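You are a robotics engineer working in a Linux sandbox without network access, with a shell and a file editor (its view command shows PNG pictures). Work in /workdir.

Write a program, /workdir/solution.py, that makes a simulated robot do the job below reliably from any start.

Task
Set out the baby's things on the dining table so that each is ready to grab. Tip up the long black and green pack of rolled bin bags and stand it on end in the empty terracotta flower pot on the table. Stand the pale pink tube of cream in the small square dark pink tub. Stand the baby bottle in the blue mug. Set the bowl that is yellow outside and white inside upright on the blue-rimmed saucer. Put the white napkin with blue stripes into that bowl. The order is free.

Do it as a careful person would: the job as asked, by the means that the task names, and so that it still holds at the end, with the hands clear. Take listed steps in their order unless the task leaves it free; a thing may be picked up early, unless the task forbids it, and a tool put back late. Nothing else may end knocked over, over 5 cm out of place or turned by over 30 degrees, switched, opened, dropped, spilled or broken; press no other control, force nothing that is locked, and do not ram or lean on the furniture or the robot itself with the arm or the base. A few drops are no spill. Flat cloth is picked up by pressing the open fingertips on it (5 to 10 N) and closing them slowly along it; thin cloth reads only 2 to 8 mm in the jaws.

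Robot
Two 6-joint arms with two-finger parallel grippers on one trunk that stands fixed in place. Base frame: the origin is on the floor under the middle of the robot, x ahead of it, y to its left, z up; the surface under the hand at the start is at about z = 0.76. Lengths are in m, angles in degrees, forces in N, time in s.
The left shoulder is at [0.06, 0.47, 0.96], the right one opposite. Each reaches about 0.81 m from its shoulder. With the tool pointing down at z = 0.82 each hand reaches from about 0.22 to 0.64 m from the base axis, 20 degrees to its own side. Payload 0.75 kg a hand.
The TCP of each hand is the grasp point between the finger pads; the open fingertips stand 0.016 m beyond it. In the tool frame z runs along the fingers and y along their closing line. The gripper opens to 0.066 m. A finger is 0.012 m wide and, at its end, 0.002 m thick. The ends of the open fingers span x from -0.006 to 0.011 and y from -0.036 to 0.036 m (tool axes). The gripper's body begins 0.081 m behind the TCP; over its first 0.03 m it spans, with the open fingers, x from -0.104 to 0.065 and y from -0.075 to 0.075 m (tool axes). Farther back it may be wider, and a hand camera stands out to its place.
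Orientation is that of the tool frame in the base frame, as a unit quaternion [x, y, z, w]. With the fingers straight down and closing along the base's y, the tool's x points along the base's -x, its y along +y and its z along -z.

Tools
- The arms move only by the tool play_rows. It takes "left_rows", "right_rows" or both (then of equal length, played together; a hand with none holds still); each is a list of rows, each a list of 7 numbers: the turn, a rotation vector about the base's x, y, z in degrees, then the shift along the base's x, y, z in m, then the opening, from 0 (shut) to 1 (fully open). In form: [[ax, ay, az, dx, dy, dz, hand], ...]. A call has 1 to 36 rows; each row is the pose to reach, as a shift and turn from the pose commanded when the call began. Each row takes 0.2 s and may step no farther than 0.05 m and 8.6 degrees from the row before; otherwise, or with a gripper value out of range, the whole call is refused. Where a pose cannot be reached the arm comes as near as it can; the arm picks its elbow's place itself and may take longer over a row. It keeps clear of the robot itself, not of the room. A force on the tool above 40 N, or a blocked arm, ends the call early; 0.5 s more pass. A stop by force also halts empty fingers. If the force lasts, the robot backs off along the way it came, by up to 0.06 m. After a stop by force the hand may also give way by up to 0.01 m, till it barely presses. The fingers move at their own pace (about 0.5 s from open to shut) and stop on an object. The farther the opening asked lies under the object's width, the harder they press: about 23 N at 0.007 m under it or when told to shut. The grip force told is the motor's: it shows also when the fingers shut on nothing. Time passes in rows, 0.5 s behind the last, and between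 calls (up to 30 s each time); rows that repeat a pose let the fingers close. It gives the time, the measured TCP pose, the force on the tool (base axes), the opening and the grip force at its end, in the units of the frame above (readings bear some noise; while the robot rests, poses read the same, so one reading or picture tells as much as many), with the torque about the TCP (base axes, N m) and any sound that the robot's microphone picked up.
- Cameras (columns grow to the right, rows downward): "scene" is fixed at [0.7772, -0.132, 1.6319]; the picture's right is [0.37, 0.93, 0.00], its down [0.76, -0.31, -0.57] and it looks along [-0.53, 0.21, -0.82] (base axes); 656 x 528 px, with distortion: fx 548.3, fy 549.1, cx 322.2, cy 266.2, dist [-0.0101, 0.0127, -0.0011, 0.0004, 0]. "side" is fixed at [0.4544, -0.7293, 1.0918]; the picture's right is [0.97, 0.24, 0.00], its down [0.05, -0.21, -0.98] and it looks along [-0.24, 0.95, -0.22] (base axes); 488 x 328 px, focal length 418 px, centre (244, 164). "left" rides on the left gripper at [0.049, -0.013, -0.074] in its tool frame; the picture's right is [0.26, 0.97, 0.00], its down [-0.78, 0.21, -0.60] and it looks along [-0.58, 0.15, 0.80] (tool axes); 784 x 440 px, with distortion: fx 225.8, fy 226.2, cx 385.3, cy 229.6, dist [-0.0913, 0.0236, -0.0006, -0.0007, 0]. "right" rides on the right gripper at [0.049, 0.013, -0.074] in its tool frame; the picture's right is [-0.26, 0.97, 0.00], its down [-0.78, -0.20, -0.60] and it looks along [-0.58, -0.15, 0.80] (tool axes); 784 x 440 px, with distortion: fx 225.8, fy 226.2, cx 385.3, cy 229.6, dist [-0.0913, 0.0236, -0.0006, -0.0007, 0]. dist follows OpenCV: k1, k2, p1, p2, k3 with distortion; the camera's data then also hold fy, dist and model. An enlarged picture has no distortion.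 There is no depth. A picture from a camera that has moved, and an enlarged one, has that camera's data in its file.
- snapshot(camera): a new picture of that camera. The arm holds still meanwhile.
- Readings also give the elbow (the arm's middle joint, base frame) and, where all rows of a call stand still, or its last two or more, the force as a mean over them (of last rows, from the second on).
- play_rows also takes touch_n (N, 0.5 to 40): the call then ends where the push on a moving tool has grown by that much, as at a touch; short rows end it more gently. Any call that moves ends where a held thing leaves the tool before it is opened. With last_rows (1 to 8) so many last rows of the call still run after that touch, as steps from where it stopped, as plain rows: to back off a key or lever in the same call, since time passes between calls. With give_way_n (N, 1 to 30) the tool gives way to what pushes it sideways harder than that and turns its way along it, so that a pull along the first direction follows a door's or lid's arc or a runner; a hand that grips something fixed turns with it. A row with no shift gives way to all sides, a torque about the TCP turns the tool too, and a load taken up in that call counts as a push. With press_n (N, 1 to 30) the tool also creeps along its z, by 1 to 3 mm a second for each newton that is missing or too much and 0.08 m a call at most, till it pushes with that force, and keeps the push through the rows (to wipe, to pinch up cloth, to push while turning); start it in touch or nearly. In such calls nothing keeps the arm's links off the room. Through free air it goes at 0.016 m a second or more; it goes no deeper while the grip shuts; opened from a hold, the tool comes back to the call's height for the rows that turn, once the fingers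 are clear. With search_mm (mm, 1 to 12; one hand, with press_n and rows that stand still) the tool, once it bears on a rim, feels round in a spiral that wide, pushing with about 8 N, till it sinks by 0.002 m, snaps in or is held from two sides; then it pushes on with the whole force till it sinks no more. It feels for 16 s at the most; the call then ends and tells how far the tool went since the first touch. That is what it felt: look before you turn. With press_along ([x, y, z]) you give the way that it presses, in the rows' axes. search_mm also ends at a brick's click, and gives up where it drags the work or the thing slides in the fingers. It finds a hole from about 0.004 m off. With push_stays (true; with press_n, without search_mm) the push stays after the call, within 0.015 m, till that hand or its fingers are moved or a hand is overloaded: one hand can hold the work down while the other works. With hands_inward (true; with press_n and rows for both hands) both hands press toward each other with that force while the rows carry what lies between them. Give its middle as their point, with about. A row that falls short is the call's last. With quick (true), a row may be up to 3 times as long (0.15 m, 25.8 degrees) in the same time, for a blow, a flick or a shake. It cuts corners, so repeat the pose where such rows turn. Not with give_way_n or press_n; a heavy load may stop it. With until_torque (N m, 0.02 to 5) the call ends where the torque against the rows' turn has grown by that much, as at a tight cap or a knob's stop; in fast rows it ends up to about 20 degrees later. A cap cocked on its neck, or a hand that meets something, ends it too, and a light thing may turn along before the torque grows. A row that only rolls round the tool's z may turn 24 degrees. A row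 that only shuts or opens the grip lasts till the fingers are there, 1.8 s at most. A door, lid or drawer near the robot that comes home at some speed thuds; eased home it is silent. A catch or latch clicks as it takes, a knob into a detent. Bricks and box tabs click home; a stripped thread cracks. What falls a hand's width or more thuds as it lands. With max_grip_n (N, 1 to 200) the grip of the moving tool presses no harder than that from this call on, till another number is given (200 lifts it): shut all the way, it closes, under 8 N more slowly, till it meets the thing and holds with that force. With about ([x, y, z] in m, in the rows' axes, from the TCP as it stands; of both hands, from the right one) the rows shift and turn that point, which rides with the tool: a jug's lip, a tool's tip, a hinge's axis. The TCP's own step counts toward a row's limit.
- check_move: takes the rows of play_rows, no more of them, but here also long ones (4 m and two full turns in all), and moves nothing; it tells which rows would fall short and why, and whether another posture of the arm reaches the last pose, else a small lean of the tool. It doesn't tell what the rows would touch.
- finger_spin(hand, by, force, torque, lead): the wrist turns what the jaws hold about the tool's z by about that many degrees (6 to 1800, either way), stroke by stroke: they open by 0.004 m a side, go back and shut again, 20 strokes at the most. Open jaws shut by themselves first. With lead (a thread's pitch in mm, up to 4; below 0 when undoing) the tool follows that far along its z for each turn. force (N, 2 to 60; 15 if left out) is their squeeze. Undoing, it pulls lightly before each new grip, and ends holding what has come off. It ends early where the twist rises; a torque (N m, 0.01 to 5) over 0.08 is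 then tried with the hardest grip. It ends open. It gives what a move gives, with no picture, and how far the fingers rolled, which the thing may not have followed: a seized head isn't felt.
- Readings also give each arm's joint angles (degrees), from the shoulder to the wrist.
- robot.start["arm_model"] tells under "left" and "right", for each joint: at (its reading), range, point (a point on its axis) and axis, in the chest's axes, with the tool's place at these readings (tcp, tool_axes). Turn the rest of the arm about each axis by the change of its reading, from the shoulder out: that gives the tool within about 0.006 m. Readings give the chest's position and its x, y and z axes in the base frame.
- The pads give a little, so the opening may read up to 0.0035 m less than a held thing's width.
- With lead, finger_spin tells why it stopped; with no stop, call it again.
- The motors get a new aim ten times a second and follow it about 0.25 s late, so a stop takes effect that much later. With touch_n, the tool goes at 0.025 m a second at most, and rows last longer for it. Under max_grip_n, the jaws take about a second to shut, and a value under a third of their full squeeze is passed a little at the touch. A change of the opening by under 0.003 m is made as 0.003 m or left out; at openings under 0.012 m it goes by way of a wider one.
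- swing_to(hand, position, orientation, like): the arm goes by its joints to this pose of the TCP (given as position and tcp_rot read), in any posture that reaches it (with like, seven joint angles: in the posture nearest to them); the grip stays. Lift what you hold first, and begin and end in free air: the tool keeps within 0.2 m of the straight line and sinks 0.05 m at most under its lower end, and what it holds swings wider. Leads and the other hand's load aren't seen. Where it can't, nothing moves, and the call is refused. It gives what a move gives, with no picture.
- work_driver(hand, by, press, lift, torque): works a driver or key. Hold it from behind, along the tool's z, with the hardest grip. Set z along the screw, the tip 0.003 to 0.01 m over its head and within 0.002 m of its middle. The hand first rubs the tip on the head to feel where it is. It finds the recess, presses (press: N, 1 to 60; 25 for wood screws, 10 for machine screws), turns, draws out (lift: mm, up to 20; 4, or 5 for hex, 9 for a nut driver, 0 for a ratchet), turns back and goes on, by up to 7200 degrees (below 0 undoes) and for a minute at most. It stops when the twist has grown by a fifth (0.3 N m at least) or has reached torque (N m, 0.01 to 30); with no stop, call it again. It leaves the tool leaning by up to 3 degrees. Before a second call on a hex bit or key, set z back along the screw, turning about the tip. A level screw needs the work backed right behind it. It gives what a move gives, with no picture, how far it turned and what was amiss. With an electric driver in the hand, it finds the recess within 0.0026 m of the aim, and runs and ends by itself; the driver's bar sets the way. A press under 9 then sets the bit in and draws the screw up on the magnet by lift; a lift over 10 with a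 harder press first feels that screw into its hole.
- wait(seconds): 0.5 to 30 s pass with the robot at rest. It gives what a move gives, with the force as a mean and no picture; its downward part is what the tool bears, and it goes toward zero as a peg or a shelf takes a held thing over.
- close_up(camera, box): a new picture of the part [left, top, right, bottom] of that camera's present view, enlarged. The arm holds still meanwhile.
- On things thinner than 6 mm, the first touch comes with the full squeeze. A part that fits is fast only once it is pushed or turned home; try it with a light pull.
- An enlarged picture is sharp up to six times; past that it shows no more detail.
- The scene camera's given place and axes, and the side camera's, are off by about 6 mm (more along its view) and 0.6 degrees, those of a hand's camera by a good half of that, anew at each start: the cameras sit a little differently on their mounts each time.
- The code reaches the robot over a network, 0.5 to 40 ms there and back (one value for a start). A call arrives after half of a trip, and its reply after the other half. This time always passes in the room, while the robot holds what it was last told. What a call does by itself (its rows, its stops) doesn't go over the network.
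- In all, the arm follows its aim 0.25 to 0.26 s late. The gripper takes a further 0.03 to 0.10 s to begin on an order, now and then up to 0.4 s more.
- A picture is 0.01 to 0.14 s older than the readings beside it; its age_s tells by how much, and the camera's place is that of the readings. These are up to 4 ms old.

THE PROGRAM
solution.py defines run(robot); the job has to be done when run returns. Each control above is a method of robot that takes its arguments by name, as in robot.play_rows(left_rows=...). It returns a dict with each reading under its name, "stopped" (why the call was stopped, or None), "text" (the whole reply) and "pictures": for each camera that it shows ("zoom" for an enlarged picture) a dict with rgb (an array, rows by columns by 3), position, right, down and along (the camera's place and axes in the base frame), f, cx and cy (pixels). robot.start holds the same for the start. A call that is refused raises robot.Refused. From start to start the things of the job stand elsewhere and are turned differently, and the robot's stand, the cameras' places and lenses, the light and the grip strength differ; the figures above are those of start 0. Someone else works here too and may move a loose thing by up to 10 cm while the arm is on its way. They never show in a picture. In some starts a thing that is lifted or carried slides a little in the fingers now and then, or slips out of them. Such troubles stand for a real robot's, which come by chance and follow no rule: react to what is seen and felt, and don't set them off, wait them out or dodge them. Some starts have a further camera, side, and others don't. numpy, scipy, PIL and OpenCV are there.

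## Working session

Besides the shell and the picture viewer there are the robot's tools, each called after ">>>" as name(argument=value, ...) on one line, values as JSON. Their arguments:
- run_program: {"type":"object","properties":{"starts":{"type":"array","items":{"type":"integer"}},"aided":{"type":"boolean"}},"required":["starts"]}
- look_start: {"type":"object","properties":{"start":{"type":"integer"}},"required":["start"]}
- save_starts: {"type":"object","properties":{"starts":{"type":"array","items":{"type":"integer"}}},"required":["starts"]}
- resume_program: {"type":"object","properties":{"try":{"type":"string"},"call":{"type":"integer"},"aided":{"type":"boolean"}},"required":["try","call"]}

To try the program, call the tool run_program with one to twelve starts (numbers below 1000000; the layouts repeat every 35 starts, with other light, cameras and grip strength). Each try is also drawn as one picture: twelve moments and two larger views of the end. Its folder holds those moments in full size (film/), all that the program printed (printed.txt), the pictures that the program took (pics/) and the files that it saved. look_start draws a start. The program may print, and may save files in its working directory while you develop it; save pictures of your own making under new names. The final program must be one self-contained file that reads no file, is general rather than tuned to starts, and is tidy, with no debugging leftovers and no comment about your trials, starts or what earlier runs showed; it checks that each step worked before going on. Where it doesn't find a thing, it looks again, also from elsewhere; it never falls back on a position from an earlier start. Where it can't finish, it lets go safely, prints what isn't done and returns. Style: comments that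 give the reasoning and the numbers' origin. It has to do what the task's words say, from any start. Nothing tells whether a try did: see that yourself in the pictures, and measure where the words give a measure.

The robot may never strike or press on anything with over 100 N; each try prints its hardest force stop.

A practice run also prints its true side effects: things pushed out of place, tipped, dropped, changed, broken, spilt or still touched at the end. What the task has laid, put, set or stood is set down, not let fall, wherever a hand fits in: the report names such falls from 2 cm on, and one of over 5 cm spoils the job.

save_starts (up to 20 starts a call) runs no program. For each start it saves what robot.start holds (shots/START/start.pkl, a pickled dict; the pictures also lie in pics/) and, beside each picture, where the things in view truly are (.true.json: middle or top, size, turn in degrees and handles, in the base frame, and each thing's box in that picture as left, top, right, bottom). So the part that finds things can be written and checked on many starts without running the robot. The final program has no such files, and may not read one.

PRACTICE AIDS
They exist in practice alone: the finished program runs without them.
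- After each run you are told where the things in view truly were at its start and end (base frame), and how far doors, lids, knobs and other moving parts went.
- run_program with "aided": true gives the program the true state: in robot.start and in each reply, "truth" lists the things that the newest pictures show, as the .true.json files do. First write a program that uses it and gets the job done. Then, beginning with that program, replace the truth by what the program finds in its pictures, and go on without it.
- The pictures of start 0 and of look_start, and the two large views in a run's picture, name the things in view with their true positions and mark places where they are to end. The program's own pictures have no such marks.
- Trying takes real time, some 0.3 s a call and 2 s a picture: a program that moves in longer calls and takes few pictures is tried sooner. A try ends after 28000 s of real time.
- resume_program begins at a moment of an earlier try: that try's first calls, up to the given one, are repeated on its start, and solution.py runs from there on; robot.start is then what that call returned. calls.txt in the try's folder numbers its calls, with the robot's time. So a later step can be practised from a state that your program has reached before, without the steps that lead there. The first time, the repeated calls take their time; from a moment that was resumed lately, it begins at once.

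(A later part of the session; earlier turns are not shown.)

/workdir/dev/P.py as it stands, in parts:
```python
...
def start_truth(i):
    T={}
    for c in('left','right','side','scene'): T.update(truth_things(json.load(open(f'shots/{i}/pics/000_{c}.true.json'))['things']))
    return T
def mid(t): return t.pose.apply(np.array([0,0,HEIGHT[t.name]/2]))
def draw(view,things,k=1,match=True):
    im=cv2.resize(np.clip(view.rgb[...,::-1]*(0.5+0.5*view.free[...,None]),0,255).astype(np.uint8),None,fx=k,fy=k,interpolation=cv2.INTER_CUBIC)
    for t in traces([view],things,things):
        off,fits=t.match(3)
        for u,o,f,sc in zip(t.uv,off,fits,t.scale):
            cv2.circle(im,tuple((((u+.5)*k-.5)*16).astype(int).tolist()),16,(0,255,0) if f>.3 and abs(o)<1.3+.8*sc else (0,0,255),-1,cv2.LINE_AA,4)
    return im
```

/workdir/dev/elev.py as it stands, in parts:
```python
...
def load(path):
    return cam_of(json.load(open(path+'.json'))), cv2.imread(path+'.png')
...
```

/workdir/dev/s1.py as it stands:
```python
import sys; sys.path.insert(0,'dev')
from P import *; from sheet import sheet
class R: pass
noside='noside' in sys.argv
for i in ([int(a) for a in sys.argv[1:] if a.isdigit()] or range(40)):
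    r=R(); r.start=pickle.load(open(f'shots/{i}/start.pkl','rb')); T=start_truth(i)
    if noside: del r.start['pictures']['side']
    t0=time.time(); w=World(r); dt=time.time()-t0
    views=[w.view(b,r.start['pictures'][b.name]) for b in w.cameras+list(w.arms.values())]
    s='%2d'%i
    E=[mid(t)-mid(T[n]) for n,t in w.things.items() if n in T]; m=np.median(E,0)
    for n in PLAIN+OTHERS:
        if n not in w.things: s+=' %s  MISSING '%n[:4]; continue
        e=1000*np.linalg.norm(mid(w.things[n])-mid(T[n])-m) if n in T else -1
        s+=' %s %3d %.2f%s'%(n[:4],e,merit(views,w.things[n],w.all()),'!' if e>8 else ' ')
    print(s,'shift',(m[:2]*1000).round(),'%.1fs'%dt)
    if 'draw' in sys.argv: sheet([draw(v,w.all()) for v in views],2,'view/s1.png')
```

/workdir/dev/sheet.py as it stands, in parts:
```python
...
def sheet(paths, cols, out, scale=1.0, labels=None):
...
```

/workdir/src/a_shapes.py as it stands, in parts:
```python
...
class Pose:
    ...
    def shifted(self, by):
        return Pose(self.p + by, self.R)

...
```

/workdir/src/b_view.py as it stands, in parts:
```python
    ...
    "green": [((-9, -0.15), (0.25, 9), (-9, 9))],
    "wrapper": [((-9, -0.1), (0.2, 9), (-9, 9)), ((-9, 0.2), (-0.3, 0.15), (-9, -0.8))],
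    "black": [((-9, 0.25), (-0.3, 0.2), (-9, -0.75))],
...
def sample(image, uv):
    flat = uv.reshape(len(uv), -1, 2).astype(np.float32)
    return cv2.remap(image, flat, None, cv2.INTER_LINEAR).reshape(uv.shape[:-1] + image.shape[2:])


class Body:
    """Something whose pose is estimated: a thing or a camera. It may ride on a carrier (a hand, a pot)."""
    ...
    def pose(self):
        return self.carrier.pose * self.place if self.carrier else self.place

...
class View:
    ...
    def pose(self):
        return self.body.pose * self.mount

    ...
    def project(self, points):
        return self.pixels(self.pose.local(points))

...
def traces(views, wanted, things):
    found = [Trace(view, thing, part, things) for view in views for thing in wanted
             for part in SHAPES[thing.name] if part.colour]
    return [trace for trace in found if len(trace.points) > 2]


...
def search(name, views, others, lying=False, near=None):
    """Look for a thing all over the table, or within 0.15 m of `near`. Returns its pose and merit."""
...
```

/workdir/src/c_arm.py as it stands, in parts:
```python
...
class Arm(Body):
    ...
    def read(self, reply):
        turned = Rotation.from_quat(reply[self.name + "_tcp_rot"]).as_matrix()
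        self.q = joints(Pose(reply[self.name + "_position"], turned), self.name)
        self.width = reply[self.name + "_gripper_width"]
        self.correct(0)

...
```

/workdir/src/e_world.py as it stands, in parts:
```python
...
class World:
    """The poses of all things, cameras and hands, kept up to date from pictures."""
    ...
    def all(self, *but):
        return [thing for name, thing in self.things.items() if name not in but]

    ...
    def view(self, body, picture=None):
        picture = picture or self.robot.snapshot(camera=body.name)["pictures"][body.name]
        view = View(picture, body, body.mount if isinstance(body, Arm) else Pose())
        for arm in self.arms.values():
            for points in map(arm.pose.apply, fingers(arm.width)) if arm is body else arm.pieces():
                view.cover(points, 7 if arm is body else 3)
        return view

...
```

View /workdir/start0/pics/000_scene.png

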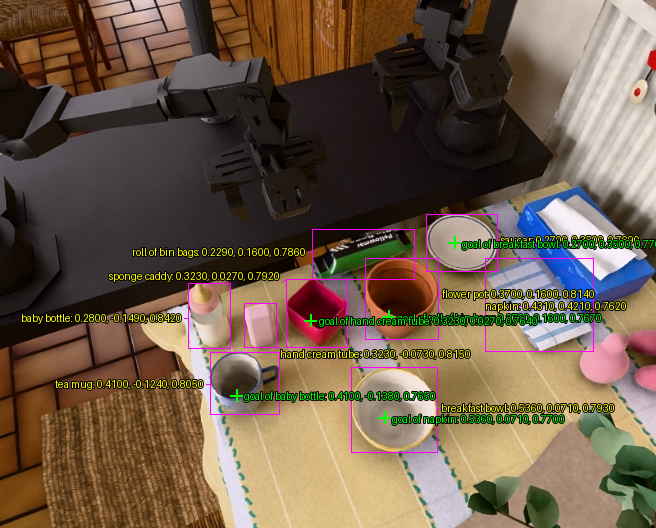

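```bash
cd /workdir && cat dev/s2.py dev/x_pack.py dev/sheet.py dev/col.py dev/p2.py; cat runs/008_start33/log.txt; cat runs/007_start12/log.txt
```

```text
import sys; sys.path.insert(0,'dev')
from P import *; from sheet import sheet
class R: pass
ims=[]
for i in (33,0,23,36,19):
    r=R(); r.start=pickle.load(open(f'shots/{i}/start.pkl','rb')); w=World(r); T=start_truth(i)
    m=np.median([mid(t)-mid(T[n]) for n,t in w.things.items() if n in T],0)*[1,1,0]
    print(i,'pack' in w.things and (mid(w.things['pack'])-mid(T['pack'])-m)*1000, 'pack' in w.things and w.things['pack'].pose.R[:,2], T['pack'].pose.R[:,2])
    w.things['pack']=Body(T['pack'].pose.shifted(m),'pack')
    views=[w.view(b,r.start['pictures'][b.name]) for b in w.cameras+list(w.arms.values())]
    for v in (views[0],views[2]):
        u=v.project(mid(w.things['pack'])).astype(int).clip(0); im=draw(v,w.all(),3)
        im=np.pad(im,((300,300),(300,300),(0,0))); ims.append(im[u[1]*3+180:u[1]*3+420,u[0]*3+60:u[0]*3+540])
        lk=np.pad(cv2.resize(v.like('wrapper')*255,None,fx=3,fy=3),300).astype(np.uint8); ims.append(cv2.cvtColor(lk[u[1]*3+180:u[1]*3+420,u[0]*3+60:u[0]*3+540],8))
    if 0 and 'tissue box' in w.things:
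        b=w.things['tissue box']; pts=Pose(b.pose.p).apply(np.array([[x,-.062,.035] for x in(-.08,0,.08)]))
        print('   box face',[sample(v.tone,v.project(pts)).round(2).tolist() for v in views[:2]])
sheet(ims,4,'view/s1.png')

def run(robot):
    world=World(robot); arm=world.arms['left']; rest(world,world.arms['right']); pack=world.things['pack']
    def tr(tag):
        o=robot.snapshot(camera='side'); T=[t for t in o['truth'] if t['name'].startswith('roll')]
        _log('TRUTH',tag,T and (T[0]['centre'],T[0]['yaw'],T[0]['tilt']),'w %.1f'%(arm.width*1000),arm.pose.p*1000)
    for lever,alpha,deep in ((.02,20,.004),(.03,20,.004),(.04,20,.004),(.03,40,.008),(.057,37,0.008)):
        ax=pack.pose.R[:,2]*np.sign(pack.pose.R[1,2]); c=_mid(pack)
        z=-UP*np.cos(np.radians(alpha))-ax*np.sin(np.radians(alpha)); y=np.cross(UP,-ax); R=np.c_[np.cross(y,z),y,z]
        grip=pack.pose.inv()*Pose(c+ax*lever,R).backed(-deep)
        travel(world,arm,(pack.pose*grip).backed(.04))
        world.look(arm)
        arm.go(pack.pose*grip,tries=2); p0=arm.pose
        arm.set_width(0,max_grip_n=200); tr('closed %s'%((lever,alpha,deep),))
        arm.go(p0.shifted(.03*UP),tries=2); tr('lifted')
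        robot.wait(seconds=4); tr('waited')
        arm.go(p0,tries=2); arm.set_width(.066); arm.go(p0.backed(.05))
        world.doubt.reset(pack,pack.sliding(6))
import sys, cv2, numpy as np
def sheet(paths, cols, out, scale=1.0, labels=None):
    ims=[]
    for i,p in enumerate(paths):
        im=cv2.imread(p) if isinstance(p,str) else p.copy()
        if scale!=1: im=cv2.resize(im,None,fx=scale,fy=scale,interpolation=cv2.INTER_AREA if scale<1 else cv2.INTER_CUBIC)
        if labels: cv2.putText(im,str(labels[i]),(4,18),0,0.6,(0,255,255),2)
        ims.append(im)
    h=max(i.shape[0] for i in ims); w=max(i.shape[1] for i in ims)
    rows=(len(ims)+cols-1)//cols
    S=np.zeros((rows*h,cols*w,3),np.uint8)
    for k,im in enumerate(ims):
        S[(k//cols)*h:(k//cols)*h+im.shape[0],(k%cols)*w:(k%cols)*w+im.shape[1]]=im
    cv2.imwrite(out,S)
import sys; sys.path.insert(0,'dev')
from geo import *; from sheet import sheet
np.set_printoptions(precision=2,suppress=True,linewidth=200)
S={}
def add(k,v): S.setdefault(k,[]).append(v)
for i in range(40):
    d=pickle.load(open(f'shots/{i}/start.pkl','rb'))
    T=json.load(open(f'shots/{i}/pics/000_scene.true.json'))['things']
    C={t['name']:t for t in T if 'centre' in t}; G={t['name']:t for t in T if 'top' in t}
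    for cam in ['scene','side']:
        p=d['pictures'][cam]; c=cam_of(p); im=cv2.GaussianBlur(p['rgb'].astype(np.float32),(0,0),1)
        F=np.log(im+12); F=np.stack([F[...,0]-F[...,1],F[...,1]-F[...,2],F.mean(-1)],-1)
        def samp(X):
            uv=project(c,np.atleast_2d(X)).round().astype(int); ok=(uv[:,0]>=0)&(uv[:,0]<F.shape[1])&(uv[:,1]>=0)&(uv[:,1]<F.shape[0])
            return np.median(F[uv[ok,1],uv[ok,0]],0) if ok.any() else np.full(3,np.nan)
        g=np.stack(np.meshgrid(np.arange(.3,.7,.01),np.arange(-.15,.35,.01),[.76]),-1).reshape(-1,3)
        cl=samp(g); add((cam,'cloth'),cl)
        def at(n,z,r=0):
            xy=np.array(G[n]['top'][:2] if n=='tea mug' else C[n]['centre'][:2]); t=c['p'][:2]-xy; t/=np.linalg.norm(t)
            return np.r_[xy+t*r,.76+z]
        for k,X in dict(tub=at('sponge caddy',.03,.04),tub_in=at('sponge caddy',.065),pot=at('flower pot',.06,.05),pot_in=at('flower pot',.108),tube=at('hand cream tube',.085),collar=at('baby bottle',.122,.024),teat=at('baby bottle',.142),milk=at('baby bottle',.05,.027),mug=at('tea mug',.06,.037),mug_in=at('tea mug',.09,-.01),bowl=at('breakfast bowl',.05,.062),bowl_in=at('breakfast bowl',.066),saucer=at('saucer',.01),napkin=np.array(C['napkin']['centre'])+np.array([[x,0,0] for x in np.arange(-.05,.05,.004)])).items():
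            v=samp(X); add((cam,k),v); add((cam,k+'-cl'),v-cl)
for k in sorted(S):
    if k[0]=='scene' and not k[1].endswith('-cl'):
        a=np.r_[S[k],S[('side',k[1])]] if False else np.array(S[k]); q=np.nanpercentile(a,[5,50,95],axis=0)
        s='%-8s'%k[1]+' '.join(str(q[:,j]) for j in range(3))
        if k[1]!='cloth':
            q=np.nanpercentile(np.array(S[(k[0],k[1]+'-cl')]),[5,50,95],axis=0); s+='  rel '+' '.join(str(q[:,j]) for j in range(3))
        print(s)
# plate
ims=[]
for i,cam in [(0,'side'),(10,'scene'),(5,'scene'),(16,'scene')]:
    d=pickle.load(open(f'shots/{i}/start.pkl','rb')); p=d['pictures'][cam]; c=cam_of(p)
    im=np.ascontiguousarray((255*(p['rgb'][...,::-1]/255.)**.5).astype(np.uint8))
    for x,z,col in [(.17,.833,(0,255,0)),(.17,.793,(0,0,255))]:
        for u in project(c,[[x,y,z] for y in np.arange(-.58,.59,.02)]): cv2.circle(im,tuple(u.round().astype(int).tolist()),1,col,-1)
    ims.append(im)
sheet(ims,2,'view/e.jpg')
import sys; sys.path.insert(0,'dev')
from P import *
# exact clearances for the pack near the plate
def plate(P): return np.hypot(np.maximum(P[...,0]-.181,0),np.maximum(P[...,2]-.835,0)).min(-1)
for i in [0,1,5,10,17,18,19,27,32,4,29]:
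    T=start_truth(i); pack=T['pack']; others=[t for t in T.values() if t is not pack]
    room=Room(others)
    out=[]
    for w in(.058,.062,.066):
        pts=hand_skin(w)
        sl=(w-.056)/2
        around,tilt,h,off,back=grid(np.r_[np.arange(-40,41,5),180+np.arange(-40,41,5)],np.arange(30,91,7.5),[.132,.142,.152],[-sl,0,sl],[0,.004,.008,.012])
        ok=np.where(abs(around)<90,1,-1)
        for end in(Pose(),OTHER_END):
            g=Pose(h[:,None]*UP,turn('z',around)@turn('y',tilt*1.0)@DOWN)
            g2=Pose(h[:,None]*UP,turn('z',around)@turn('y',-tilt*1.0)@DOWN)
            g=Pose(g.p,np.where(ok[:,None,None]>0,g.R,g2.R))
            g=g.shifted(off[:,None]*g.R[...,1]).backed(back/np.sin(np.radians(tilt)))
            tools=pack.pose*end*g
            for side in SHOULDER:
                m=joint_margin(joints(tools.backed(.06),side))>0
                idx=np.flatnonzero(m)
                if not len(idx): continue
                c=np.min([room.clearance(tools[idx].backed(b),pts) for b in(0,.03,.06)],0)
                for k in idx[np.argsort(-c)[:30]]:
                    P_=tools[k].apply(pts)
                    out.append((c[idx==k][0],side,w,around[k],90-tilt[k],h[k],off[k],back[k],plate(P_),P_[:,2].min()-TABLE,end is OTHER_END))
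    out.sort(key=lambda o:-o[0])
    print(i,mid(pack)[:2]*1000,mid(T['pot'])[:2]*1000)
    for b in (0,.004,.008,.012):
        o=[o for o in out if o[7]<=b]
        if o: o=o[0]; print('   clear %.1f %s w %d around %d alpha %d h %d off %d back %d plate %.1f table %.1f'%(o[0]*1000,o[1],o[2]*1000,o[3],o[4],o[5]*1000,o[6]*1000,o[7]*1000,o[8]*1000,o[9]*1000),o[10])
 16.0 #1   move right to [ 170. -240. 1060.] tilt 0 len 284 top 1060 err [ 0.3  1.1 -0.3] [-0.1 -2.1  8.6] w 66.1
 22.8 #2   move left to [276.1 200.1 819.8] tilt 20 len 326 top 1141 err [ 0.3  1.3 -0.4] [-3.6  4.6  2.2] w 66.1
 22.8 #5 seek pack False (array([275.4, 172.2, 786. ]), array([275.4, 172.2, 786. ]))
 22.8 #5 look 1 left hand by [ 0.1 -0.7  1.4] [-4.8  9.  -0. ] shift [-3. -1.  0.]  | tissue box err [-4.3 10.7  8.5] tilt 0/0 z 0.794 | bottle err [ 2.8 -1.2 -0.1] tilt 0/0 z 0.842 | saucer err [-2.9 -1.8 -0. ] tilt 0/0 z 0.769 | pack err [-1.1 12.8  0. ] tilt 90/2 z 0.786
 30.5 #6   move left to [275.4 190.8 782.3] tilt 20 len 47 top 822 err [-0.2 -0.1  0.3] [ 0.5 -0.8 -0.3] w 66.1
 32.2 #7   width 0 -> 46.2 force 32.3 hand moved [ 1.4 -1.4  0.1]
 32.2 #8 TRUTH closed (0.02, 20, 0.004) ([0.28, 0.159, 0.786], -90.0, 2) w 46.2 [277.3 188.6 782.1]
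 33.8 #9   move left to [275.9 190.  812. ] tilt 20 len 30 top 812 err [ 0.3  0.8 -0.1] [-1.9  0.2 -4.6] w 45.9
 34.9 #10   move left to [275.9 190.  812. ] tilt 20 len 5 top 812 err [0.3 0.1 0.2] [-1.   2.3 -0.8] w 45.9
 34.9 #11 TRUTH lifted ([0.277, 0.163, 0.804], -90.0, 16) w 45.9 [274.9 192.2 811.2]
 39.4 #13 TRUTH waited ([0.277, 0.163, 0.804], -90.0, 16) w 45.9 [274.9 192.2 811.2]
 41.0 #14   move left to [275.9 190.  782. ] tilt 20 len 29 top 811 err [-0.3 -0.5 -0.2] [-0.1  0.3  4. ] w 45.9
 42.1 #15   move left to [275.9 190.  782. ] tilt 20 len 4 top 786 err [-0.2  0.1  0.3] [-0.2 -0.9 -0.3] w 45.9
 44.5 #16   width 66 -> 66.1 force 0.1 hand moved [ 0.1  0.5 -0.3]
 46.4 #17   move left to [275.8 207.2 828.9] tilt 20 len 51 top 829 err [-0.   0.6  0.1] [ 0.1  0.7 -1.9] w 66.1
 48.8 #18   move left to [275.4 214.5 819.9] tilt 20 len 85 top 863 err [ 0.  -0.5  0.1] [ 0.5 -0.5  3.7] w 66.1
 48.8 #21 seek pack False (array([273.7, 172.3, 786.1]), array([273.7, 172.3, 786.1]))
 48.8 #21 look 2 left hand by [ 0.3 -0.2 -0. ] [-4.   4.9  0.9] shift [-4.  1.  0.]  | tissue box err [-3.4 10.6  8.5] tilt 0/0 z 0.794 | pack err [-0.2 12.5  0.1] tilt 90/2 z 0.786
 56.2 #22   move left to [273.4 201.  782.3] tilt 20 len 46 top 824 err [-0.1 -0.4  0.1] [ 1.6 -0.4 -0.2] w 65.8
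 57.4 #23   move left to [273.4 201.  782.3] tilt 20 len 2 top 782 err [-0.4  0.  -0.4] [-0.  -1.1  0.3] w 66.1
 63.9 #24   width 0 -> 46.2 force 32.4 hand moved [-6.4 -0.9  0.4]
 63.9 #25 TRUTH closed (0.03, 20, 0.004) ([0.274, 0.159, 0.787], -89.0, 1) w 46.2 [267.  198.9 783. ]
 65.6 #26   move left to [273.4 199.9 812.6] tilt 20 len 30 top 813 err [0.7 0.2 0.7] [ 4.4  3.1 -6.4] w 45.9
 66.7 #27   move left to [273.4 199.9 812.6] tilt 20 len 8 top 813 err [ 0.2 -0.2  0.6] [-0.5  0.4  0.4] w 45.9
 66.7 #28 TRUTH lifted ([0.28, 0.161, 0.804], -89.0, 17) w 45.9 [272.9 200.3 813. ]
 71.2 #30 TRUTH waited ([0.278, 0.161, 0.804], -89.0, 17) w 45.9 [272.9 200.3 813. ]
 72.8 #31   move left to [273.4 199.9 782.6] tilt 20 len 30 top 813 err [-0.4 -0.9 -0.1] [0.1 0.5 4.3] w 45.6
 74.0 #32   move left to [273.4 199.9 782.6] tilt 20 len 4 top 787 err [-0.3  0.3 -0.2] [ 1.1 -1.5  0.7] w 45.6
 76.5 #33   width 66 -> 65.8 force 0.2 hand moved [-0.5  0.8  0. ]
 78.5 #34   move left to [273.3 217.3 829.4] tilt 20 len 50 top 829 err [-0.1  0.5 -0.2] [-0.6  0.5 -3.8] w 65.8
 81.0 #35   move left to [273.2 224.7 819.9] tilt 20 len 87 top 863 err [-0.3 -0.7 -0.3] [ 0.8 -1.3  4.3] w 65.8
 81.0 #38 look 3 left hand by [ 0.2 -0.4  0. ] [-1.2 10.2  0. ] shift [-5.  0.  0.]  | tissue box err [-4.5 10.2  8.4] tilt 0/0 z 0.794 | bottle err [ 2.7 -1.4 -0.1] tilt 0/0 z 0.842 | saucer err [-2.9 -2.1  0. ] tilt 0/0 z 0.769 | pack err [ 0.2 11.5  0.1] tilt 90/2 z 0.786
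 83.8 #39   move left to [275.3 209.2 782.3] tilt 20 len 48 top 824 err [-0.4 -0.4  0.2] [ 1.1 -1.2  1.5] w 65.5
 84.9 #40   move left to [275.3 209.2 782.3] tilt 20 len 2 top 784 err [0.  0.2 0.3] [ 1.3 -1.3  1.7] w 65.5
100.8 #41   width 0 -> 56.8 force 33.1 hand moved [-4.  -0.9 -0.1]
100.8 #42 TRUTH closed (0.04, 20, 0.004) ([0.281, 0.159, 0.786], -89.0, 2) w 56.8 [272.6 207.1 784. ]
102.9 #43   move left to [276.6 208.  814. ] tilt 20 len 30 top 814 err [0.7 0.8 1.4] [ 0.4  4.  -8.2] w 45.9
104.0 #44   move left to [276.6 208.  814. ] tilt 20 len 9 top 814 err [ 0.1 -0.4  0.1] [ 0.3 -0.1 -0.3] w 45.9
104.0 #45 TRUTH lifted ([0.284, 0.159, 0.804], -89.0, 16) w 45.9 [276.9 207.9 813.8]
108.6 #47 TRUTH waited ([0.285, 0.158, 0.805], -89.0, 17) w 45.9 [276.9 207.9 813.8]
110.2 #48   move left to [276.6 208.  784. ] tilt 20 len 30 top 814 err [-0.3 -0.4  0.3] [0.7 1.5 3.8] w 45.9
111.3 #49   move left to [276.6 208.  784. ] tilt 20 len 4 top 788 err [-0.2 -0.3 -0. ] [ 1.2 -1.7  0.9] w 45.9
113.4 #50   width 66 -> 65.8 force 0.0 hand moved [ 0.  -0.1 -0.1]
115.4 #51   move left to [276.1 225.  831. ] tilt 20 len 50 top 831 err [0.1 0.6 0. ] [-2.6  0.5 -2.3] w 65.8
120.3 #52   move left to [274.9 221.2 810.6] tilt 40 len 93 top 865 err [ 0.1 -0.2  0.2] [ 1.5 -0.9  2.1] w 65.8
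120.3 #55 seek pack False (array([279.2, 168.9, 786.1]), array([279.2, 168.9, 786.1]))
120.3 #55 look 4 left hand by [ 0.4 -0.3  0.5] [ 1.8  4.9 -0.9] shift [-5.  0.  0.]  | tissue box err [-3.9 10.6  8.4] tilt 0/0 z 0.794 | bottle err [ 2.8 -1.3 -0.2] tilt 0/0 z 0.842 | saucer err [-2.3 -2.   0. ] tilt 0/0 z 0.769 | pack err [-2.  11.7  0.1] tilt 90/2 z 0.786
128.3 #56 REPLY t: 128.3 | left_position: [0.2865, 0.1905, 0.7824] | left_tcp_rot: [0.649, 0.672, -0.25, 0.255] | left_wrist_force: [1.5, -0.5, -3.2] | left_moment: [-0.28, 0.18, -0.05] | left_gripper_width: 0.0658 | left_grasp_force: 0.0 | left_joint angles: [33.3, 22.3, 0.0, 138.8, 102.3, 34.0, -151.2] | left_elbow: [0.2011, 0.3771, 1.215] | 
128.3 #56   move left to [278.3 193.7 779.9] tilt 40 len 45 top 812 err [-0.2  0.   0.8] [2.7 3.3 5.2] w 65.8
128.3 #56 Traceback (most recent call last):
  File "solution.py", line 1089, in run
    try: _run(_Spy(robot))
         ~~~~^^^^^^^^^^^^^
  File "solution.py", line 1001, in run
    arm.go(pack.pose*grip,tries=2); p0=arm.pose
    ~~~~~~^^^^^^^^^^^^^^^^^^^^^^^^
  File "solution.py", line 620, in go
    self.follow(straight(self.pose, pose), pace)
    ~~~~~~~~~~~^^^^^^^^^^^^^^^^^^^^^^^^^^^^^^^^^
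  File "solution.py", line 1068, in _follow2
    try: return _follow(self,path,pace,*a,**k)
                ~~~~~~~^^^^^^^^^^^^^^^^^^^^^^^
  File "solution.py", line 612, in follow
    self.play(start.step_to(links(np.array(commands), self.name)[2]), self.opening)
    ~~~~~~~~~^^^^^^^^^^^^^^^^^^^^^^^^^^^^^^^^^^^^^^^^^^^^^^^^^^^^^^^^^^^^^^^^^^^^^^
  File "solution.py", line 590, in play
    raise Trouble(reply["stopped"] or "the %s arm fell short" % self.name)
<run_path>.Trouble: stopped in row 6 (left hand): the force on the tool passed its limit at 40 N (the readings are from after the stop); the commanded pose is now the measured one

128.3 #56 END real 398 s {'play_rows': (32, 294), 'snapshotscene': (4, 6), 'snapshotside': (13, 13), 'snapshotleft': (4, 5), 'wait': (3, 47)}
  0.0 #0 PLAN tube left cost 3.5 (array([ 45.5, -20.7, -86.6]), array([ 0.,  0., 92.]), np.float64(0.056))
 13.8 #1   move right to [ 170. -240. 1060.] tilt 0 len 237 top 1060 err [ 0.5  0.9 -0.3] [ 0.3 -0.2  7.2] w 65.9
 24.6 #3   move left to [276.  -29.2 904. ] tilt 30 len 312 top 1127 err [ 0.7  1.8 -0.3] [-0.6  1.5 -2. ] w 56.1
 24.6 #6 look 1 left hand by [ 0.6  0.2 -0.1] [-3.5  3.1 -3.2] shift [ 3. -3.  0.] 
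 26.8 #7   move left to [286.6 -37.5 878. ] tilt 30 len 29 top 899 err [0. 0. 0.] [-0.7  0.   0.5] w 56.1
 26.8 #10 look 2 left hand by [-0.1  0.2  0. ] [-0.8  0.6  0.1] shift [ 2. -3.  0.]  | saucer err [-3.3 -0.5  0. ] tilt 0/0 z 0.769
 29.1 #11   move left to [299.2 -44.1 852. ] tilt 30 len 31 top 879 err [-0.2 -0.1  0.1] [ 0.7  0.9 -0.6] w 56.1
 29.1 #14 look 3 left hand by [-0.1  0.1  0.1] [0.1 0.5 0.1] shift [ 2. -4.  0.]  | saucer err [-3.6 -0.5  0. ] tilt 0/0 z 0.769
 32.6 #15   width 0 -> 24.6 force 10.3 hand moved [ 1.5 -1.7  1.1]
 34.2 #16   move left to [301.5 -44.3 882.6] tilt 30 len 30 top 883 err [1.4 0.6 0.1] [ -1.3   2.2 -12.1] w 24.6
 34.2 #19 look 4 left hand by [-0.  -0.1 -0.1] [ 0.4 -0.3  0.6] shift [ 2. -4.  0.]  | tube* err [ 1.5 -1.5  0.4] tilt 2/1 z 0.834 | saucer err [-3.6 -0.5  0. ] tilt 0/0 z 0.769 sup tube 0.84/43
 39.4 #20   move left to [427.5  23.3 936.7] tilt 30 len 249 top 957 err [ 0.  -1.1  0.2] [-0.8 -3.2  8.7] w 24.6
 39.4 #23 look 5 left hand by [ 0.3  0.2 -0.1] [ 3.6  0.8 -2. ] shift [ 7. -7.  0.]  | tube* err [ 0.1 -0.   0.4] tilt 1/2 z 0.906 | saucer err [-3.4 -0.3  0.1] tilt 0/0 z 0.769 sup tube 0.96/50
 42.2 #24   move left to [432.8  19.1 881. ] tilt 30 len 62 top 943 err [ 0.1 -0.1  0. ] [0.9 2.6 0. ] w 24.6
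 42.2 #27 seek pack False (array([285.8, 151.8, 785.9]), array([285.8, 151.8, 785.9]))
 42.2 #27 look 6 left hand by [-0.   0.1 -0.1] [ 0.3 -0.1 -0.4] shift [ 8. -7.  0.]  | tube* err [ 0.4 -0.3 -0.1] tilt 0/0 z 0.843 | saucer err [-3.2 -0.4  0.1] tilt 0/0 z 0.769 sup tube 0.97/25
 49.2 #28   move left to [433.9  19.1 854.8] tilt 30 len 26 top 881 err [ 0.  -0.1 -0.2] [-2.3 -1.2  1.2] w 24.6
 49.2 #31 seek pack False (array([287.1, 151.7, 786. ]), array([287.1, 151.7, 786. ]))
 49.2 #31 look 7 left hand by [-0.  -0.1 -0.1] [ 0.1 -0.2  0.6] shift [ 8. -7.  0.]  | tube* err [-0.3  0.4 -0.1] tilt 0/0 z 0.819 | bottle err [ 3.1 -0.9 -0.3] tilt 0/0 z 0.842 | saucer err [-3.  -1.   0.1] tilt 0/0 z 0.769 sup tube 0.89/15
 55.6 #32   width 56 -> 55.4 force 0.0 hand moved [-0.5 -1.  -1.4]
 57.7 #33   move left to [401.1  12.6 906.9] tilt 30 len 60 top 907 err [1.6 0.7 0.4] [  1.5   2.4 -12. ] w 55.4
 57.7 #36 look 8 left hand by [-0.2 -0.1 -0.1] [ 0.4 -0.4  0.7] shift [ 8. -7.  0.]  | tube* err [ 0.2 -0.1 -0.5] tilt 1/0 z 0.819 | saucer err [-3.1 -0.7  0.1] tilt 0/0 z 0.769 sup tube 0.91/49
 57.7 #36 PLAN bottle right cost 1.5 (array([ 11.3,  -6.5, -99.1]), array([  0.,   0., 124.]), np.float64(0.066))
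 66.9 #37   move left to [ 170.  240. 1060.] tilt 0 len 397 top 1060 err [ 3.6 -0.7  1.1] [ 3.1 -4.5 20.5] w 55.4
 73.3 #38   move right to [ 291.4 -153.6  943.1] tilt 8 len 219 top 1061 err [-0.8  1.3  0.2] [-1.6 -4.2 -2.9] w 65.9
 73.3 #41 look 9 right hand by [ 0.3 -0.3 -0.3] [9.5 3.3 2.2] shift [ 8. -6.  0.]  | tube* err [ 0.1 -0.1 -0.5] tilt 1/0 z 0.819 sup tube 0.95/43
 75.5 #42   move right to [ 293.8 -154.1  913.4] tilt 8 len 30 top 942 err [ 0.   0.2 -0.1] [-2.2  1.7 -0.7] w 65.9
 76.6 #43   move right to [ 293.8 -154.1  913.4] tilt 8 len 3 top 913 err [ 0.  -0.1  0.4] [ 1.9 -0.7 -1.1] w 65.9
 76.6 #46 look 10 right hand by [-0.   0.1 -0. ] [-0.3 -0.8  0.9] shift [ 8. -6.  0.]  | tube* err [ 0.1 -0.1 -0.4] tilt 1/0 z 0.819 sup tube 0.92/41
 78.8 #47   move right to [ 296.9 -156.   883.6] tilt 8 len 30 top 913 err [-0.3  0.1 -0.2] [-0.7 -0.7  2. ] w 65.9
 80.0 #48   move right to [ 296.9 -156.   883.6] tilt 8 len 2 top 886 err [ 0.3 -0.  -0.1] [-0.6 -0.9 -1.3] w 65.9
 80.0 #51 look 11 right hand by [-0.   0.1  0. ] [-0.4 -1.   0.5] shift [ 8. -6.  0.]  | tube* err [ 0.  -0.1 -0.3] tilt 1/0 z 0.819 sup tube 0.96/34
 82.6 #52   width 0 -> 52.1 force 16.9 hand moved [ 1.  -0.5 -0.6]
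 84.2 #53   move right to [ 296.9 -158.4  912.1] tilt 7 len 30 top 912 err [-0.7  0.7  0.1] [-0.2  0.1 -5.1] w 52.1
 84.2 #56 look 12 right hand by [ 0.1 -0.   0. ] [0.2 0.4 0.1] shift [ 7. -6.  0.]  | tube* err [ 0.  -0.2 -0.3] tilt 1/0 z 0.819 | bottle* err [ 2.2  0.  -0.7] tilt 2/1 z 0.867 | pack err [ 2.8 -1.5 -0. ] tilt 90/2 z 0.786 sup tube 0.97/39 sup bottle 0.88/98
 90.1 #57   move right to [ 428.6 -145.1  993.1] tilt 7 len 288 top 1028 err [ 0.6  0.1 -0.1] [ 1.5  2.6 -0.2] w 52.1
 90.1 #60 look 13 right hand by [ 0.4 -0.2 -0.2] [-4.2  7.5 -2. ] shift [ 5. -6.  0.]  | tube* err [ 0.1 -0.2 -0.3] tilt 1/0 z 0.819 | bottle* err [-0.4 -0.4 -1.6] tilt 1/1 z 0.952 | pack err [ 3.1 -1.  -0.1] tilt 90/2 z 0.786 sup tube 1.00/30 sup bottle 0.77/96
 92.2 #61   move right to [ 425.5 -145.7  982.8] tilt 7 len 13 top 991 err [-0.4  0.5  0.3] [ 0.8  1.2 -6.1] w 52.1
 93.3 #62   move right to [ 425.5 -145.7  982.8] tilt 7 len 6 top 983 err [-0.2  0.1 -0.1] [ 0.9  0.2 -2.6] w 52.1
 93.3 #65 look 14 right hand by [-0.  -0.  -0.1] [0.  0.  0.4] shift [ 5. -6.  0.]  | tube* err [ 0.2 -0.1 -0.3] tilt 1/0 z 0.819 | bottle* err [-0.9 -0.7 -1.7] tilt 0/1 z 0.942 | pack err [ 3.  -1.1 -0.1] tilt 90/2 z 0.786 sup tube 1.00/27 sup bottle 0.79/95
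 96.2 #66   move right to [ 425.3 -145.5  912.5] tilt 7 len 68 top 981 err [ 0.5 -0.7 -0.3] [-3.7 -2.4  9.5] w 52.1
 96.2 #69 look 15 right hand by [-0.1  0.2  0. ] [-1.1 -1.  -0. ] shift [ 5. -7.  0.]  | tube* err [ 0.2 -0.1 -0.3] tilt 1/0 z 0.819 | bottle* err [-0.2 -0.4 -1.3] tilt 1/0 z 0.883 | pack err [ 3.2 -1.1 -0.1] tilt 90/2 z 0.786 sup tube 1.00/27 sup bottle 0.85/56
 99.3 #70   move right to [ 425.1 -145.9  885.6] tilt 8 len 37 top 922 err [ 0.5 -0.3  0. ] [-0.1  0.   6.1] w 52.3
 99.3 #73 look 16 right hand by [ 0.1 -0.  -0.1] [ 0.1 -0.4  0.7] shift [ 4. -6.  0.]  | tube* err [ 0.3 -0.3 -0.3] tilt 1/0 z 0.819 | bottle* err [-0.6  0.2 -1.8] tilt 1/1 z 0.854 | pack err [ 3.3 -1.3 -0.1] tilt 90/2 z 0.786 sup tube 1.00/27 sup bottle 0.87/43
101.8 #74   width 66 -> 65.9 force 0.1 hand moved [ 0.8 -0.9 -5. ]
103.9 #75   move right to [ 419.3 -142.5  946.8] tilt 8 len 60 top 947 err [-0.4  0.6  0.6] [-0.2  2.5 -4.8] w 65.9
103.9 #78 look 17 right hand by [ 0. -0.  0.] [ 0.1  0.6 -0.6] shift [ 4. -7.  0.]  | tube* err [ 0.2 -0.2 -0.3] tilt 1/0 z 0.819 | bottle* err [-0.2 -0.3 -1.5] tilt 1/0 z 0.854 | pack err [ 3.1 -1.2 -0.1] tilt 90/2 z 0.786 sup tube 0.99/27 sup bottle 0.80/86
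103.9 #78 PLAN pack left cost 5.2 (array([  1.6, -60.9, -79.3]), array([  0.,   0., 152.]), np.float64(0.066))
117.2 #79   move right to [ 170. -240. 1060.] tilt 0 len 342 top 1060 err [-2.8 -0.2 -0.5] [ 1.5  0.4 12.4] w 65.9
125.1 #80   move left to [284.  245.5 833.5] tilt 38 len 277 top 1078 err [-0.3  1.  -0.4] [-4.2  1.2  0.9] w 65.5
125.1 #83 look 18 left hand by [ 0.1 -0.4  0.5] [ 3.2 -0.8 -1. ] shift [ 4. -7.  0.]  | tissue box err [-1.4 10.7  7.9] tilt 0/0 z 0.794 | tube* err [ 0.3 -0.2 -0.3] tilt 1/0 z 0.819 | bottle* err [-0.2 -0.3 -1.4] tilt 0/0 z 0.854 | pack err [ 3.6 -0.5 -0. ] tilt 90/2 z 0.786 sup tube 1.00/27 sup bottle 0.86/84
127.5 #84   move left to [285.8 228.2 809.8] tilt 37 len 30 top 833 err [ 0.  -0.1  0.4] [ 0.4  1.1 -1.3] w 65.5
128.6 #85   move left to [285.8 228.2 809.8] tilt 37 len 2 top 810 err [-0.   0.3 -0.3] [ 0.3 -1.2 -0. ] w 65.5
128.6 #88 seek mug False (array([ 422.6, -148.8,  805.2]), array([ 422.6, -148.8,  805.2]))
128.6 #88 look 19 left hand by [ 0.2 -0.4 -0.2] [ 0.2 -0.  -0.1] shift [ 5. -6.  0.]  | tissue box err [-1.3 10.7  7.9] tilt 0/0 z 0.794 | tube* err [ 0.2 -0.3 -0.3] tilt 1/0 z 0.819 | bottle* err [-0.4 -0.3 -1.4] tilt 0/0 z 0.854 | pack err [ 3.3  0.2 -0. ] tilt 90/2 z 0.786 sup tube 0.99/27 sup bottle 0.86/84
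131.5 #89   move left to [286.3 210.8 786. ] tilt 37 len 29 top 810 err [ 0.  -0.5  0. ] [-0.3  2.1 -0.2] w 65.5
132.8 #90   move left to [286.3 210.8 786. ] tilt 37 len 2 top 786 err [-0.2  0.1  0.2] [ 0.4  0.  -0. ] w 65.5
132.8 #93 seek mug False (array([ 422.2, -148.7,  805.2]), array([ 422.2, -148.7,  805.2]))
132.8 #93 seek pack False (array([287.4, 153.4, 785.9]), array([287.4, 153.4, 785.9]))
132.8 #93 look 20 left hand by [ 0.1  0.  -0.1] [-1.8  1.1  0.8] shift [ 4. -6.  0.]  | tissue box err [-1.4 10.7  7.8] tilt 0/0 z 0.794 | tube* err [ 0.4 -0.1 -0.3] tilt 1/0 z 0.819 | bottle* err [-0.3 -0.1 -1.4] tilt 1/0 z 0.854 | pack err [ 4.2 -0.2 -0.1] tilt 90/2 z 0.786 sup tube 0.96/29 sup bottle 0.80/82
141.8 #94   width 0 -> 47.9 force 21.5 hand moved [-1.1 -1.7 -0.3]
143.3 #95   move left to [283.7 210.2 816.5] tilt 38 len 30 top 817 err [0.1 0.3 0.3] [-0.2  0.4 -1.9] w 47.7
143.3 #98 seek mug False (array([ 422.3, -148.7,  805.2]), array([ 422.3, -148.7,  805.2]))
143.3 #98 look 21 left hand by [ 0.1 -0.3  0.1] [ 1.7  0.5 -0.2] shift [ 4. -6.  0.]  | tissue box err [-1.3 10.5  7.8] tilt 0/0 z 0.794 | tube* err [ 0.3 -0.2 -0.3] tilt 1/0 z 0.819 | bottle* err [-0.5 -0.3 -1.5] tilt 1/0 z 0.854 | pack* err [11.7 -2.9  3.8] tilt 83/15 z 0.803 sup tube 0.99/27 sup bottle 0.80/83 sup pack 0.34/71
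149.1 #99 REPLY t: 149.1 | left_position: [0.2739, 0.2175, 0.9091] | left_tcp_rot: [0.725, 0.622, -0.224, 0.194] | left_wrist_force: [1.5, 1.3, 1.5] | left_moment: [-0.1, 0.16, 0.0] | left_gripper_width: 0.0 | left_grasp_force: 21.1 | left_joint angles: [31.4, -4.1, 0.0, 133.4, 46.2, 46.3, -99.0] | left_elbow: [0.0918, 0.4501, 1.2632] | right_p
149.1 #99   move left to [ 403.   148.3 1043.8] tilt 46 len 333 top 1060 err [-77.1  39.9  50.8] [-116.4   61.6 -128.2] w 0.0
149.1 #99 END real 506 s
```

```bash
cd /workdir && cat > dev/w1.py <<'EOF'
import sys; sys.path.insert(0,'dev')
from P import *; from sheet import sheet
class R: pass
out={}; ims=[]
for i in range(40):
    r=R(); r.start=pickle.load(open(f'shots/{i}/start.pkl','rb')); w=World(r); T=start_truth(i)
    m=np.median([mid(t)-mid(T[n]) for n,t in w.things.items() if n in T],0)*[1,1,0]
    pk=Body(T['pack'].pose.shifted(m),'pack'); w.things['pack']=pk
    views=[w.view(b,r.start['pictures'][b.name]) for b in w.cameras+list(w.arms.values())]
    for v in views:
        for t in traces([v],[pk],w.all()):
            if t.colour=='wrapper':
                k=np.maximum(2.5,3*t.scale)[:,None]
                out.setdefault(v.body.name,[]).append(np.c_[sample(v.tone,t.uv-k*t.normal),sample(v.tone,t.uv+k*t.normal),np.full(len(t.uv),i)])
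    if i in (19,39,33,5):
        for v in views:
            u=v.project(mid(pk)).astype(int).clip(0,[780,520]); im=np.pad(draw(v,[pk],3),((300,600),(300,1200),(0,0))); ims.append(im[u[1]*3+180:u[1]*3+420,u[0]*3+80:u[0]*3+520])
pickle.dump(out,open('view/tones.pkl','wb')); sheet(ims,4,'view/s1.png')
for k,v in out.items():
    a=np.vstack(v); ng=a[:,0]>-0.1
    print(k,len(a),'not green',ng.mean().round(2))
    for nm,b in(('in',a[ng,:3]),('out',a[:,3:6])): print('  ',nm,[np.percentile(b[:,j],[5,25,50,75,95]).round(2).tolist() for j in range(3)])
EOF
python3 dev/w1.py
```

```text
scene 2138 not green 0.61
   in [[-0.02, 0.01, 0.05, 0.16, 0.46], [-0.09, -0.01, 0.03, 0.11, 0.51], [-2.41, -1.72, -0.89, -0.28, 0.14]]
   out [[-0.08, 0.06, 0.12, 0.22, 0.46], [-0.06, 0.12, 0.37, 0.65, 0.99], [-2.14, -1.48, -1.07, -0.68, -0.25]]
side 889 not green 0.56
   in [[-0.07, -0.01, 0.03, 0.12, 0.37], [-0.14, 0.0, 0.05, 0.12, 0.59], [-2.43, -1.44, -0.85, -0.34, 0.04]]
   out [[-0.0, 0.08, 0.14, 0.25, 0.47], [-0.04, 0.1, 0.29, 0.54, 0.92], [-2.22, -1.74, -1.13, -0.61, -0.02]]
left 2077 not green 0.45
   in [[-0.0, 0.03, 0.08, 0.15, 0.28], [-0.01, 0.03, 0.09, 0.3, 0.61], [-2.14, -1.68, -1.03, -0.4, 0.06]]
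   out [[-0.04, 0.06, 0.1, 0.13, 0.18], [-0.07, 0.31, 0.43, 0.54, 0.76], [-1.13, -0.78, -0.54, -0.38, -0.11]]
right 1873 not green 0.45
   in [[-0.01, 0.08, 0.12, 0.2, 0.4], [-0.06, 0.09, 0.17, 0.3, 0.52], [-2.27, -1.73, -1.33, -0.8, -0.13]]
   out [[-0.16, 0.01, 0.09, 0.12, 0.18], [-0.05, 0.04, 0.39, 0.47, 0.67], [-1.1, -0.72, -0.54, -0.38, -0.16]]
```

View /workdir/view/s1.png

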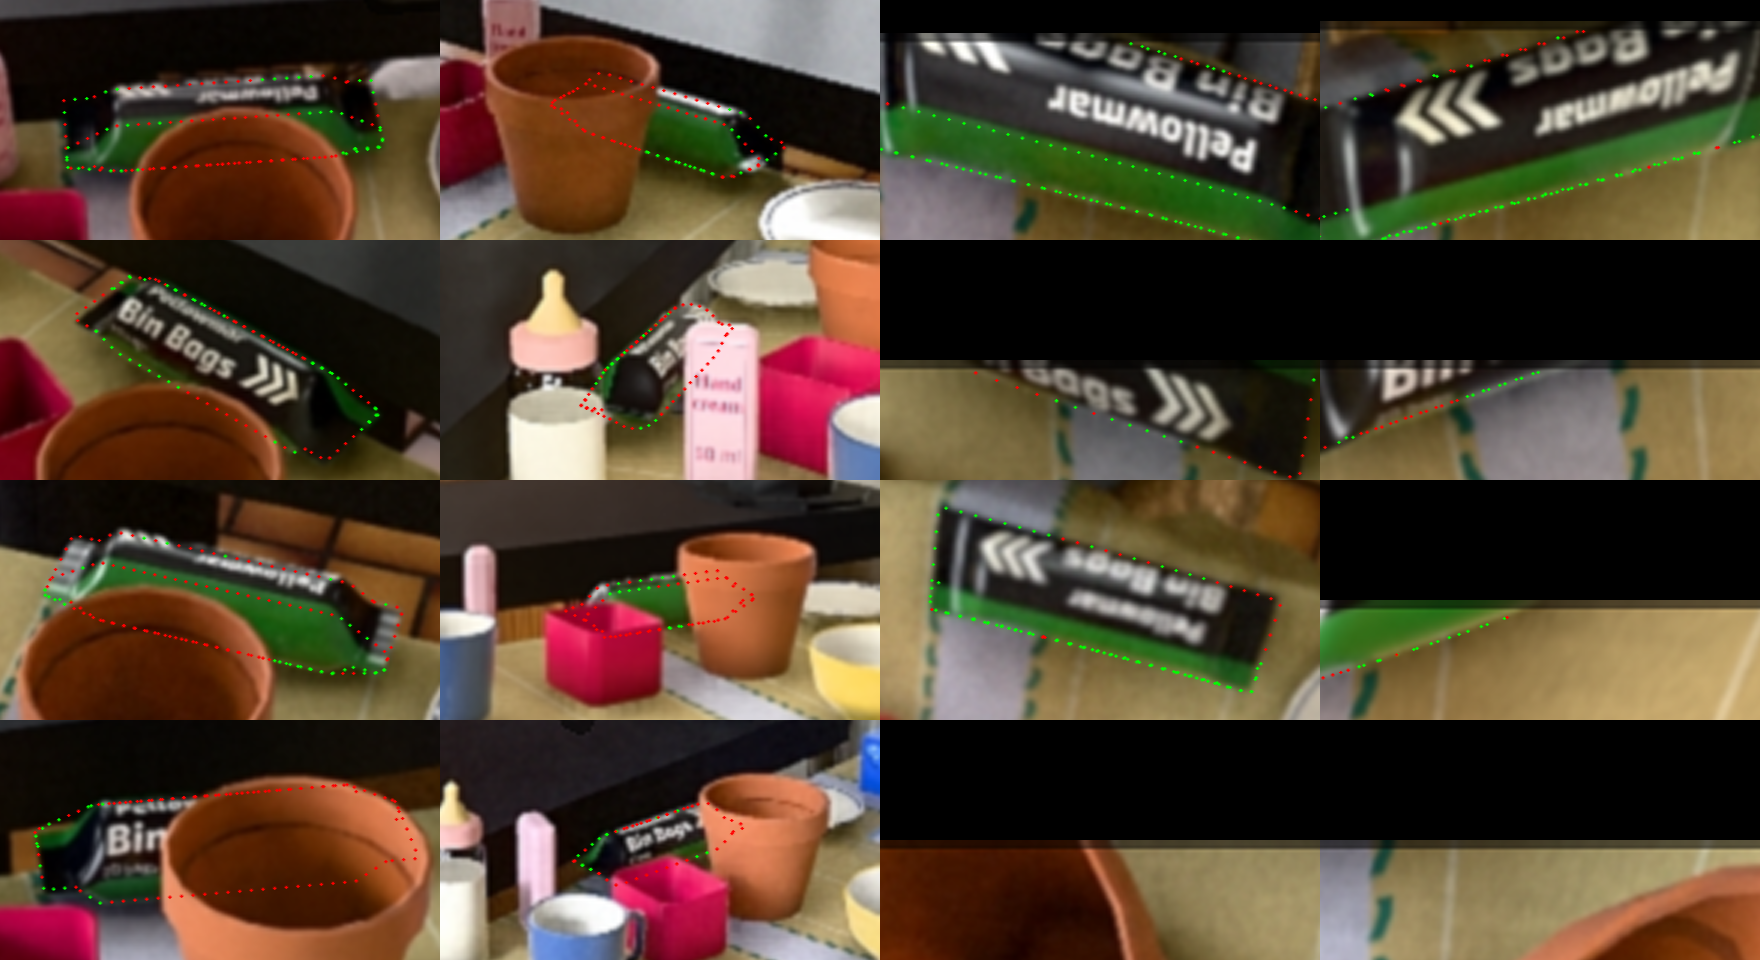

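```bash
cd /workdir && python3 - <<'EOF'
import re
s=open('src/b_view.py').read()
s=s.replace('''"wrapper": [((-9, -0.1), (0.2, 9), (-9, 9)), ((-9, 0.2), (-0.3, 0.15), (-9, -0.8))],''','''"wrapper": [((-9, -0.1), (0.2, 9), (-9, 9)), ((-9, 0.22), (-0.3, 0.15), (-9, -0.8)), ((-9, 0.35), (-0.3, 0.33), (-9, -1.3))],''')
open('src/b_view.py','w').write(s)
EOF
(python3 dev/s1.py > view/a.txt &  python3 dev/s1.py noside > view/b.txt; wait); python3 - <<'EOF'
import re
for f in('view/a.txt','view/b.txt'):
    L=open('/workdir/'+f).read().splitlines()
    print(f,' '.join(l[:2]+':'+re.search(r'pack\s+(\S+\s+\S+)',l).group(1).replace(' ','/') for l in L))
    for l in L:
        if '!' in re.sub(r'tiss.{10}','',l) or 'MISS' in l: print(l)
EOF
```

```text
view/a.txt  0:1/0.68  1:1/0.48  2:1/0.65  3:1/0.65  4:0/0.58  5:1/0.63  6:0/0.69  7:1/0.69  8:MISSING//shift  9:2/0.69 10:3/0.64 11:0/0.52 12:0/0.71 13:1/0.53 14:1/0.57 15:1/0.63 16:0/0.59 17:0/0.58 18:1/0.67 19:MISSING//shift 20:0/0.73 21:1/0.68 22:1/0.77 23:0/0.40 24:1/0.65 25:1/0.68 26:1/0.67 27:0/0.64 28:2/0.62 29:2/0.55 30:1/0.66 31:0/0.60 32:1/0.44 33:1/0.60 34:1/0.73 35:0/0.61 36:19/0.45! 37:1/0.69 38:0/0.70 39:MISSING//shift
 8 pot   0 0.89  tub   0 0.82  tiss   2 0.69  tube   1 0.82  bott   2 0.67  mug   1 0.69  sauc   1 0.85  bowl   1 0.81  pack  MISSING  shift [2. 0.] 4.2s
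19 pot   0 0.86  tub   0 0.80  tiss   2 0.68  tube   0 0.83  bott   0 0.79  mug   0 0.78  sauc   0 0.76  bowl   0 0.84  pack  MISSING  shift [3. 3.] 4.1s
36 pot   0 0.85  tub   0 0.84  tiss   1 0.78  tube   1 0.67  bott   1 0.66  mug   1 0.75  sauc   0 0.79  bowl   1 0.80  pack  19 0.45! shift [ 9. -5.] 3.0s
39 pot   0 0.87  tub   1 0.84  tiss   1 0.71  tube   0 0.79  bott   0 0.72  mug   0 0.76  sauc   0 0.73  bowl   0 0.77  pack  MISSING  shift [-2.  5.] 3.8s
view/b.txt  0:0/0.73  1:1/0.59  2:0/0.70  3:0/0.66  4:0/0.60  5:1/0.66  6:0/0.72  7:0/0.74  8:MISSING//shift  9:1/0.78 10:3/0.66 11:0/0.57 12:1/0.75 13:0/0.56 14:1/0.59 15:1/0.65 16:0/0.60 17:1/0.57 18:1/0.70 19:0/0.49 20:0/0.71 21:1/0.73 22:1/0.80 23:MISSING//shift 24:0/0.68 25:2/0.72 26:1/0.69 27:0/0.58 28:2/0.72 29:0/0.38 30:0/0.65 31:2/0.70 32:2/0.49 33:1/0.65 34:1/0.77 35:0/0.67 36:MISSING//shift 37:1/0.70 38:1/0.73 39:MISSING//shift
 8 pot   0 0.86  tub   1 0.57  tiss   3 0.65  tube  10 0.60! bott  10 0.38! mug   7 0.37  sauc   2 0.88  bowl   4 0.51  pack  MISSING  shift [-3. -6.] 5.2s
23 pot   1 0.73  tub   0 0.62  tiss   3 0.73  tube   0 0.52  bott   1 0.60  mug   2 0.63  sauc   1 0.90  bowl   1 0.57  pack  MISSING  shift [-13.   5.] 3.5s
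36 pot   1 0.85  tub   0 0.82  tiss   5 0.72  tube   1 0.64  bott   2 0.64  mug   2 0.81  sauc   3 0.85  bowl   2 0.75  pack  MISSING  shift [13. -7.] 2.8s
37 pot   0 0.87  tub   0 0.83  tiss   4 0.67  tube 756 0.47! bott   3 0.57  mug   1 0.61  sauc   2 0.54  bowl 345 0.51! pack   1 0.70  shift [-11.  -1.] 2.8s
39 pot   0 0.82  tub   1 0.80  tiss   1 0.65  tube   0 0.73  bott   0 0.63  mug   0 0.75  sauc   0 0.81  bowl   1 0.71  pack  MISSING  shift [-4.  8.] 3.5s
```

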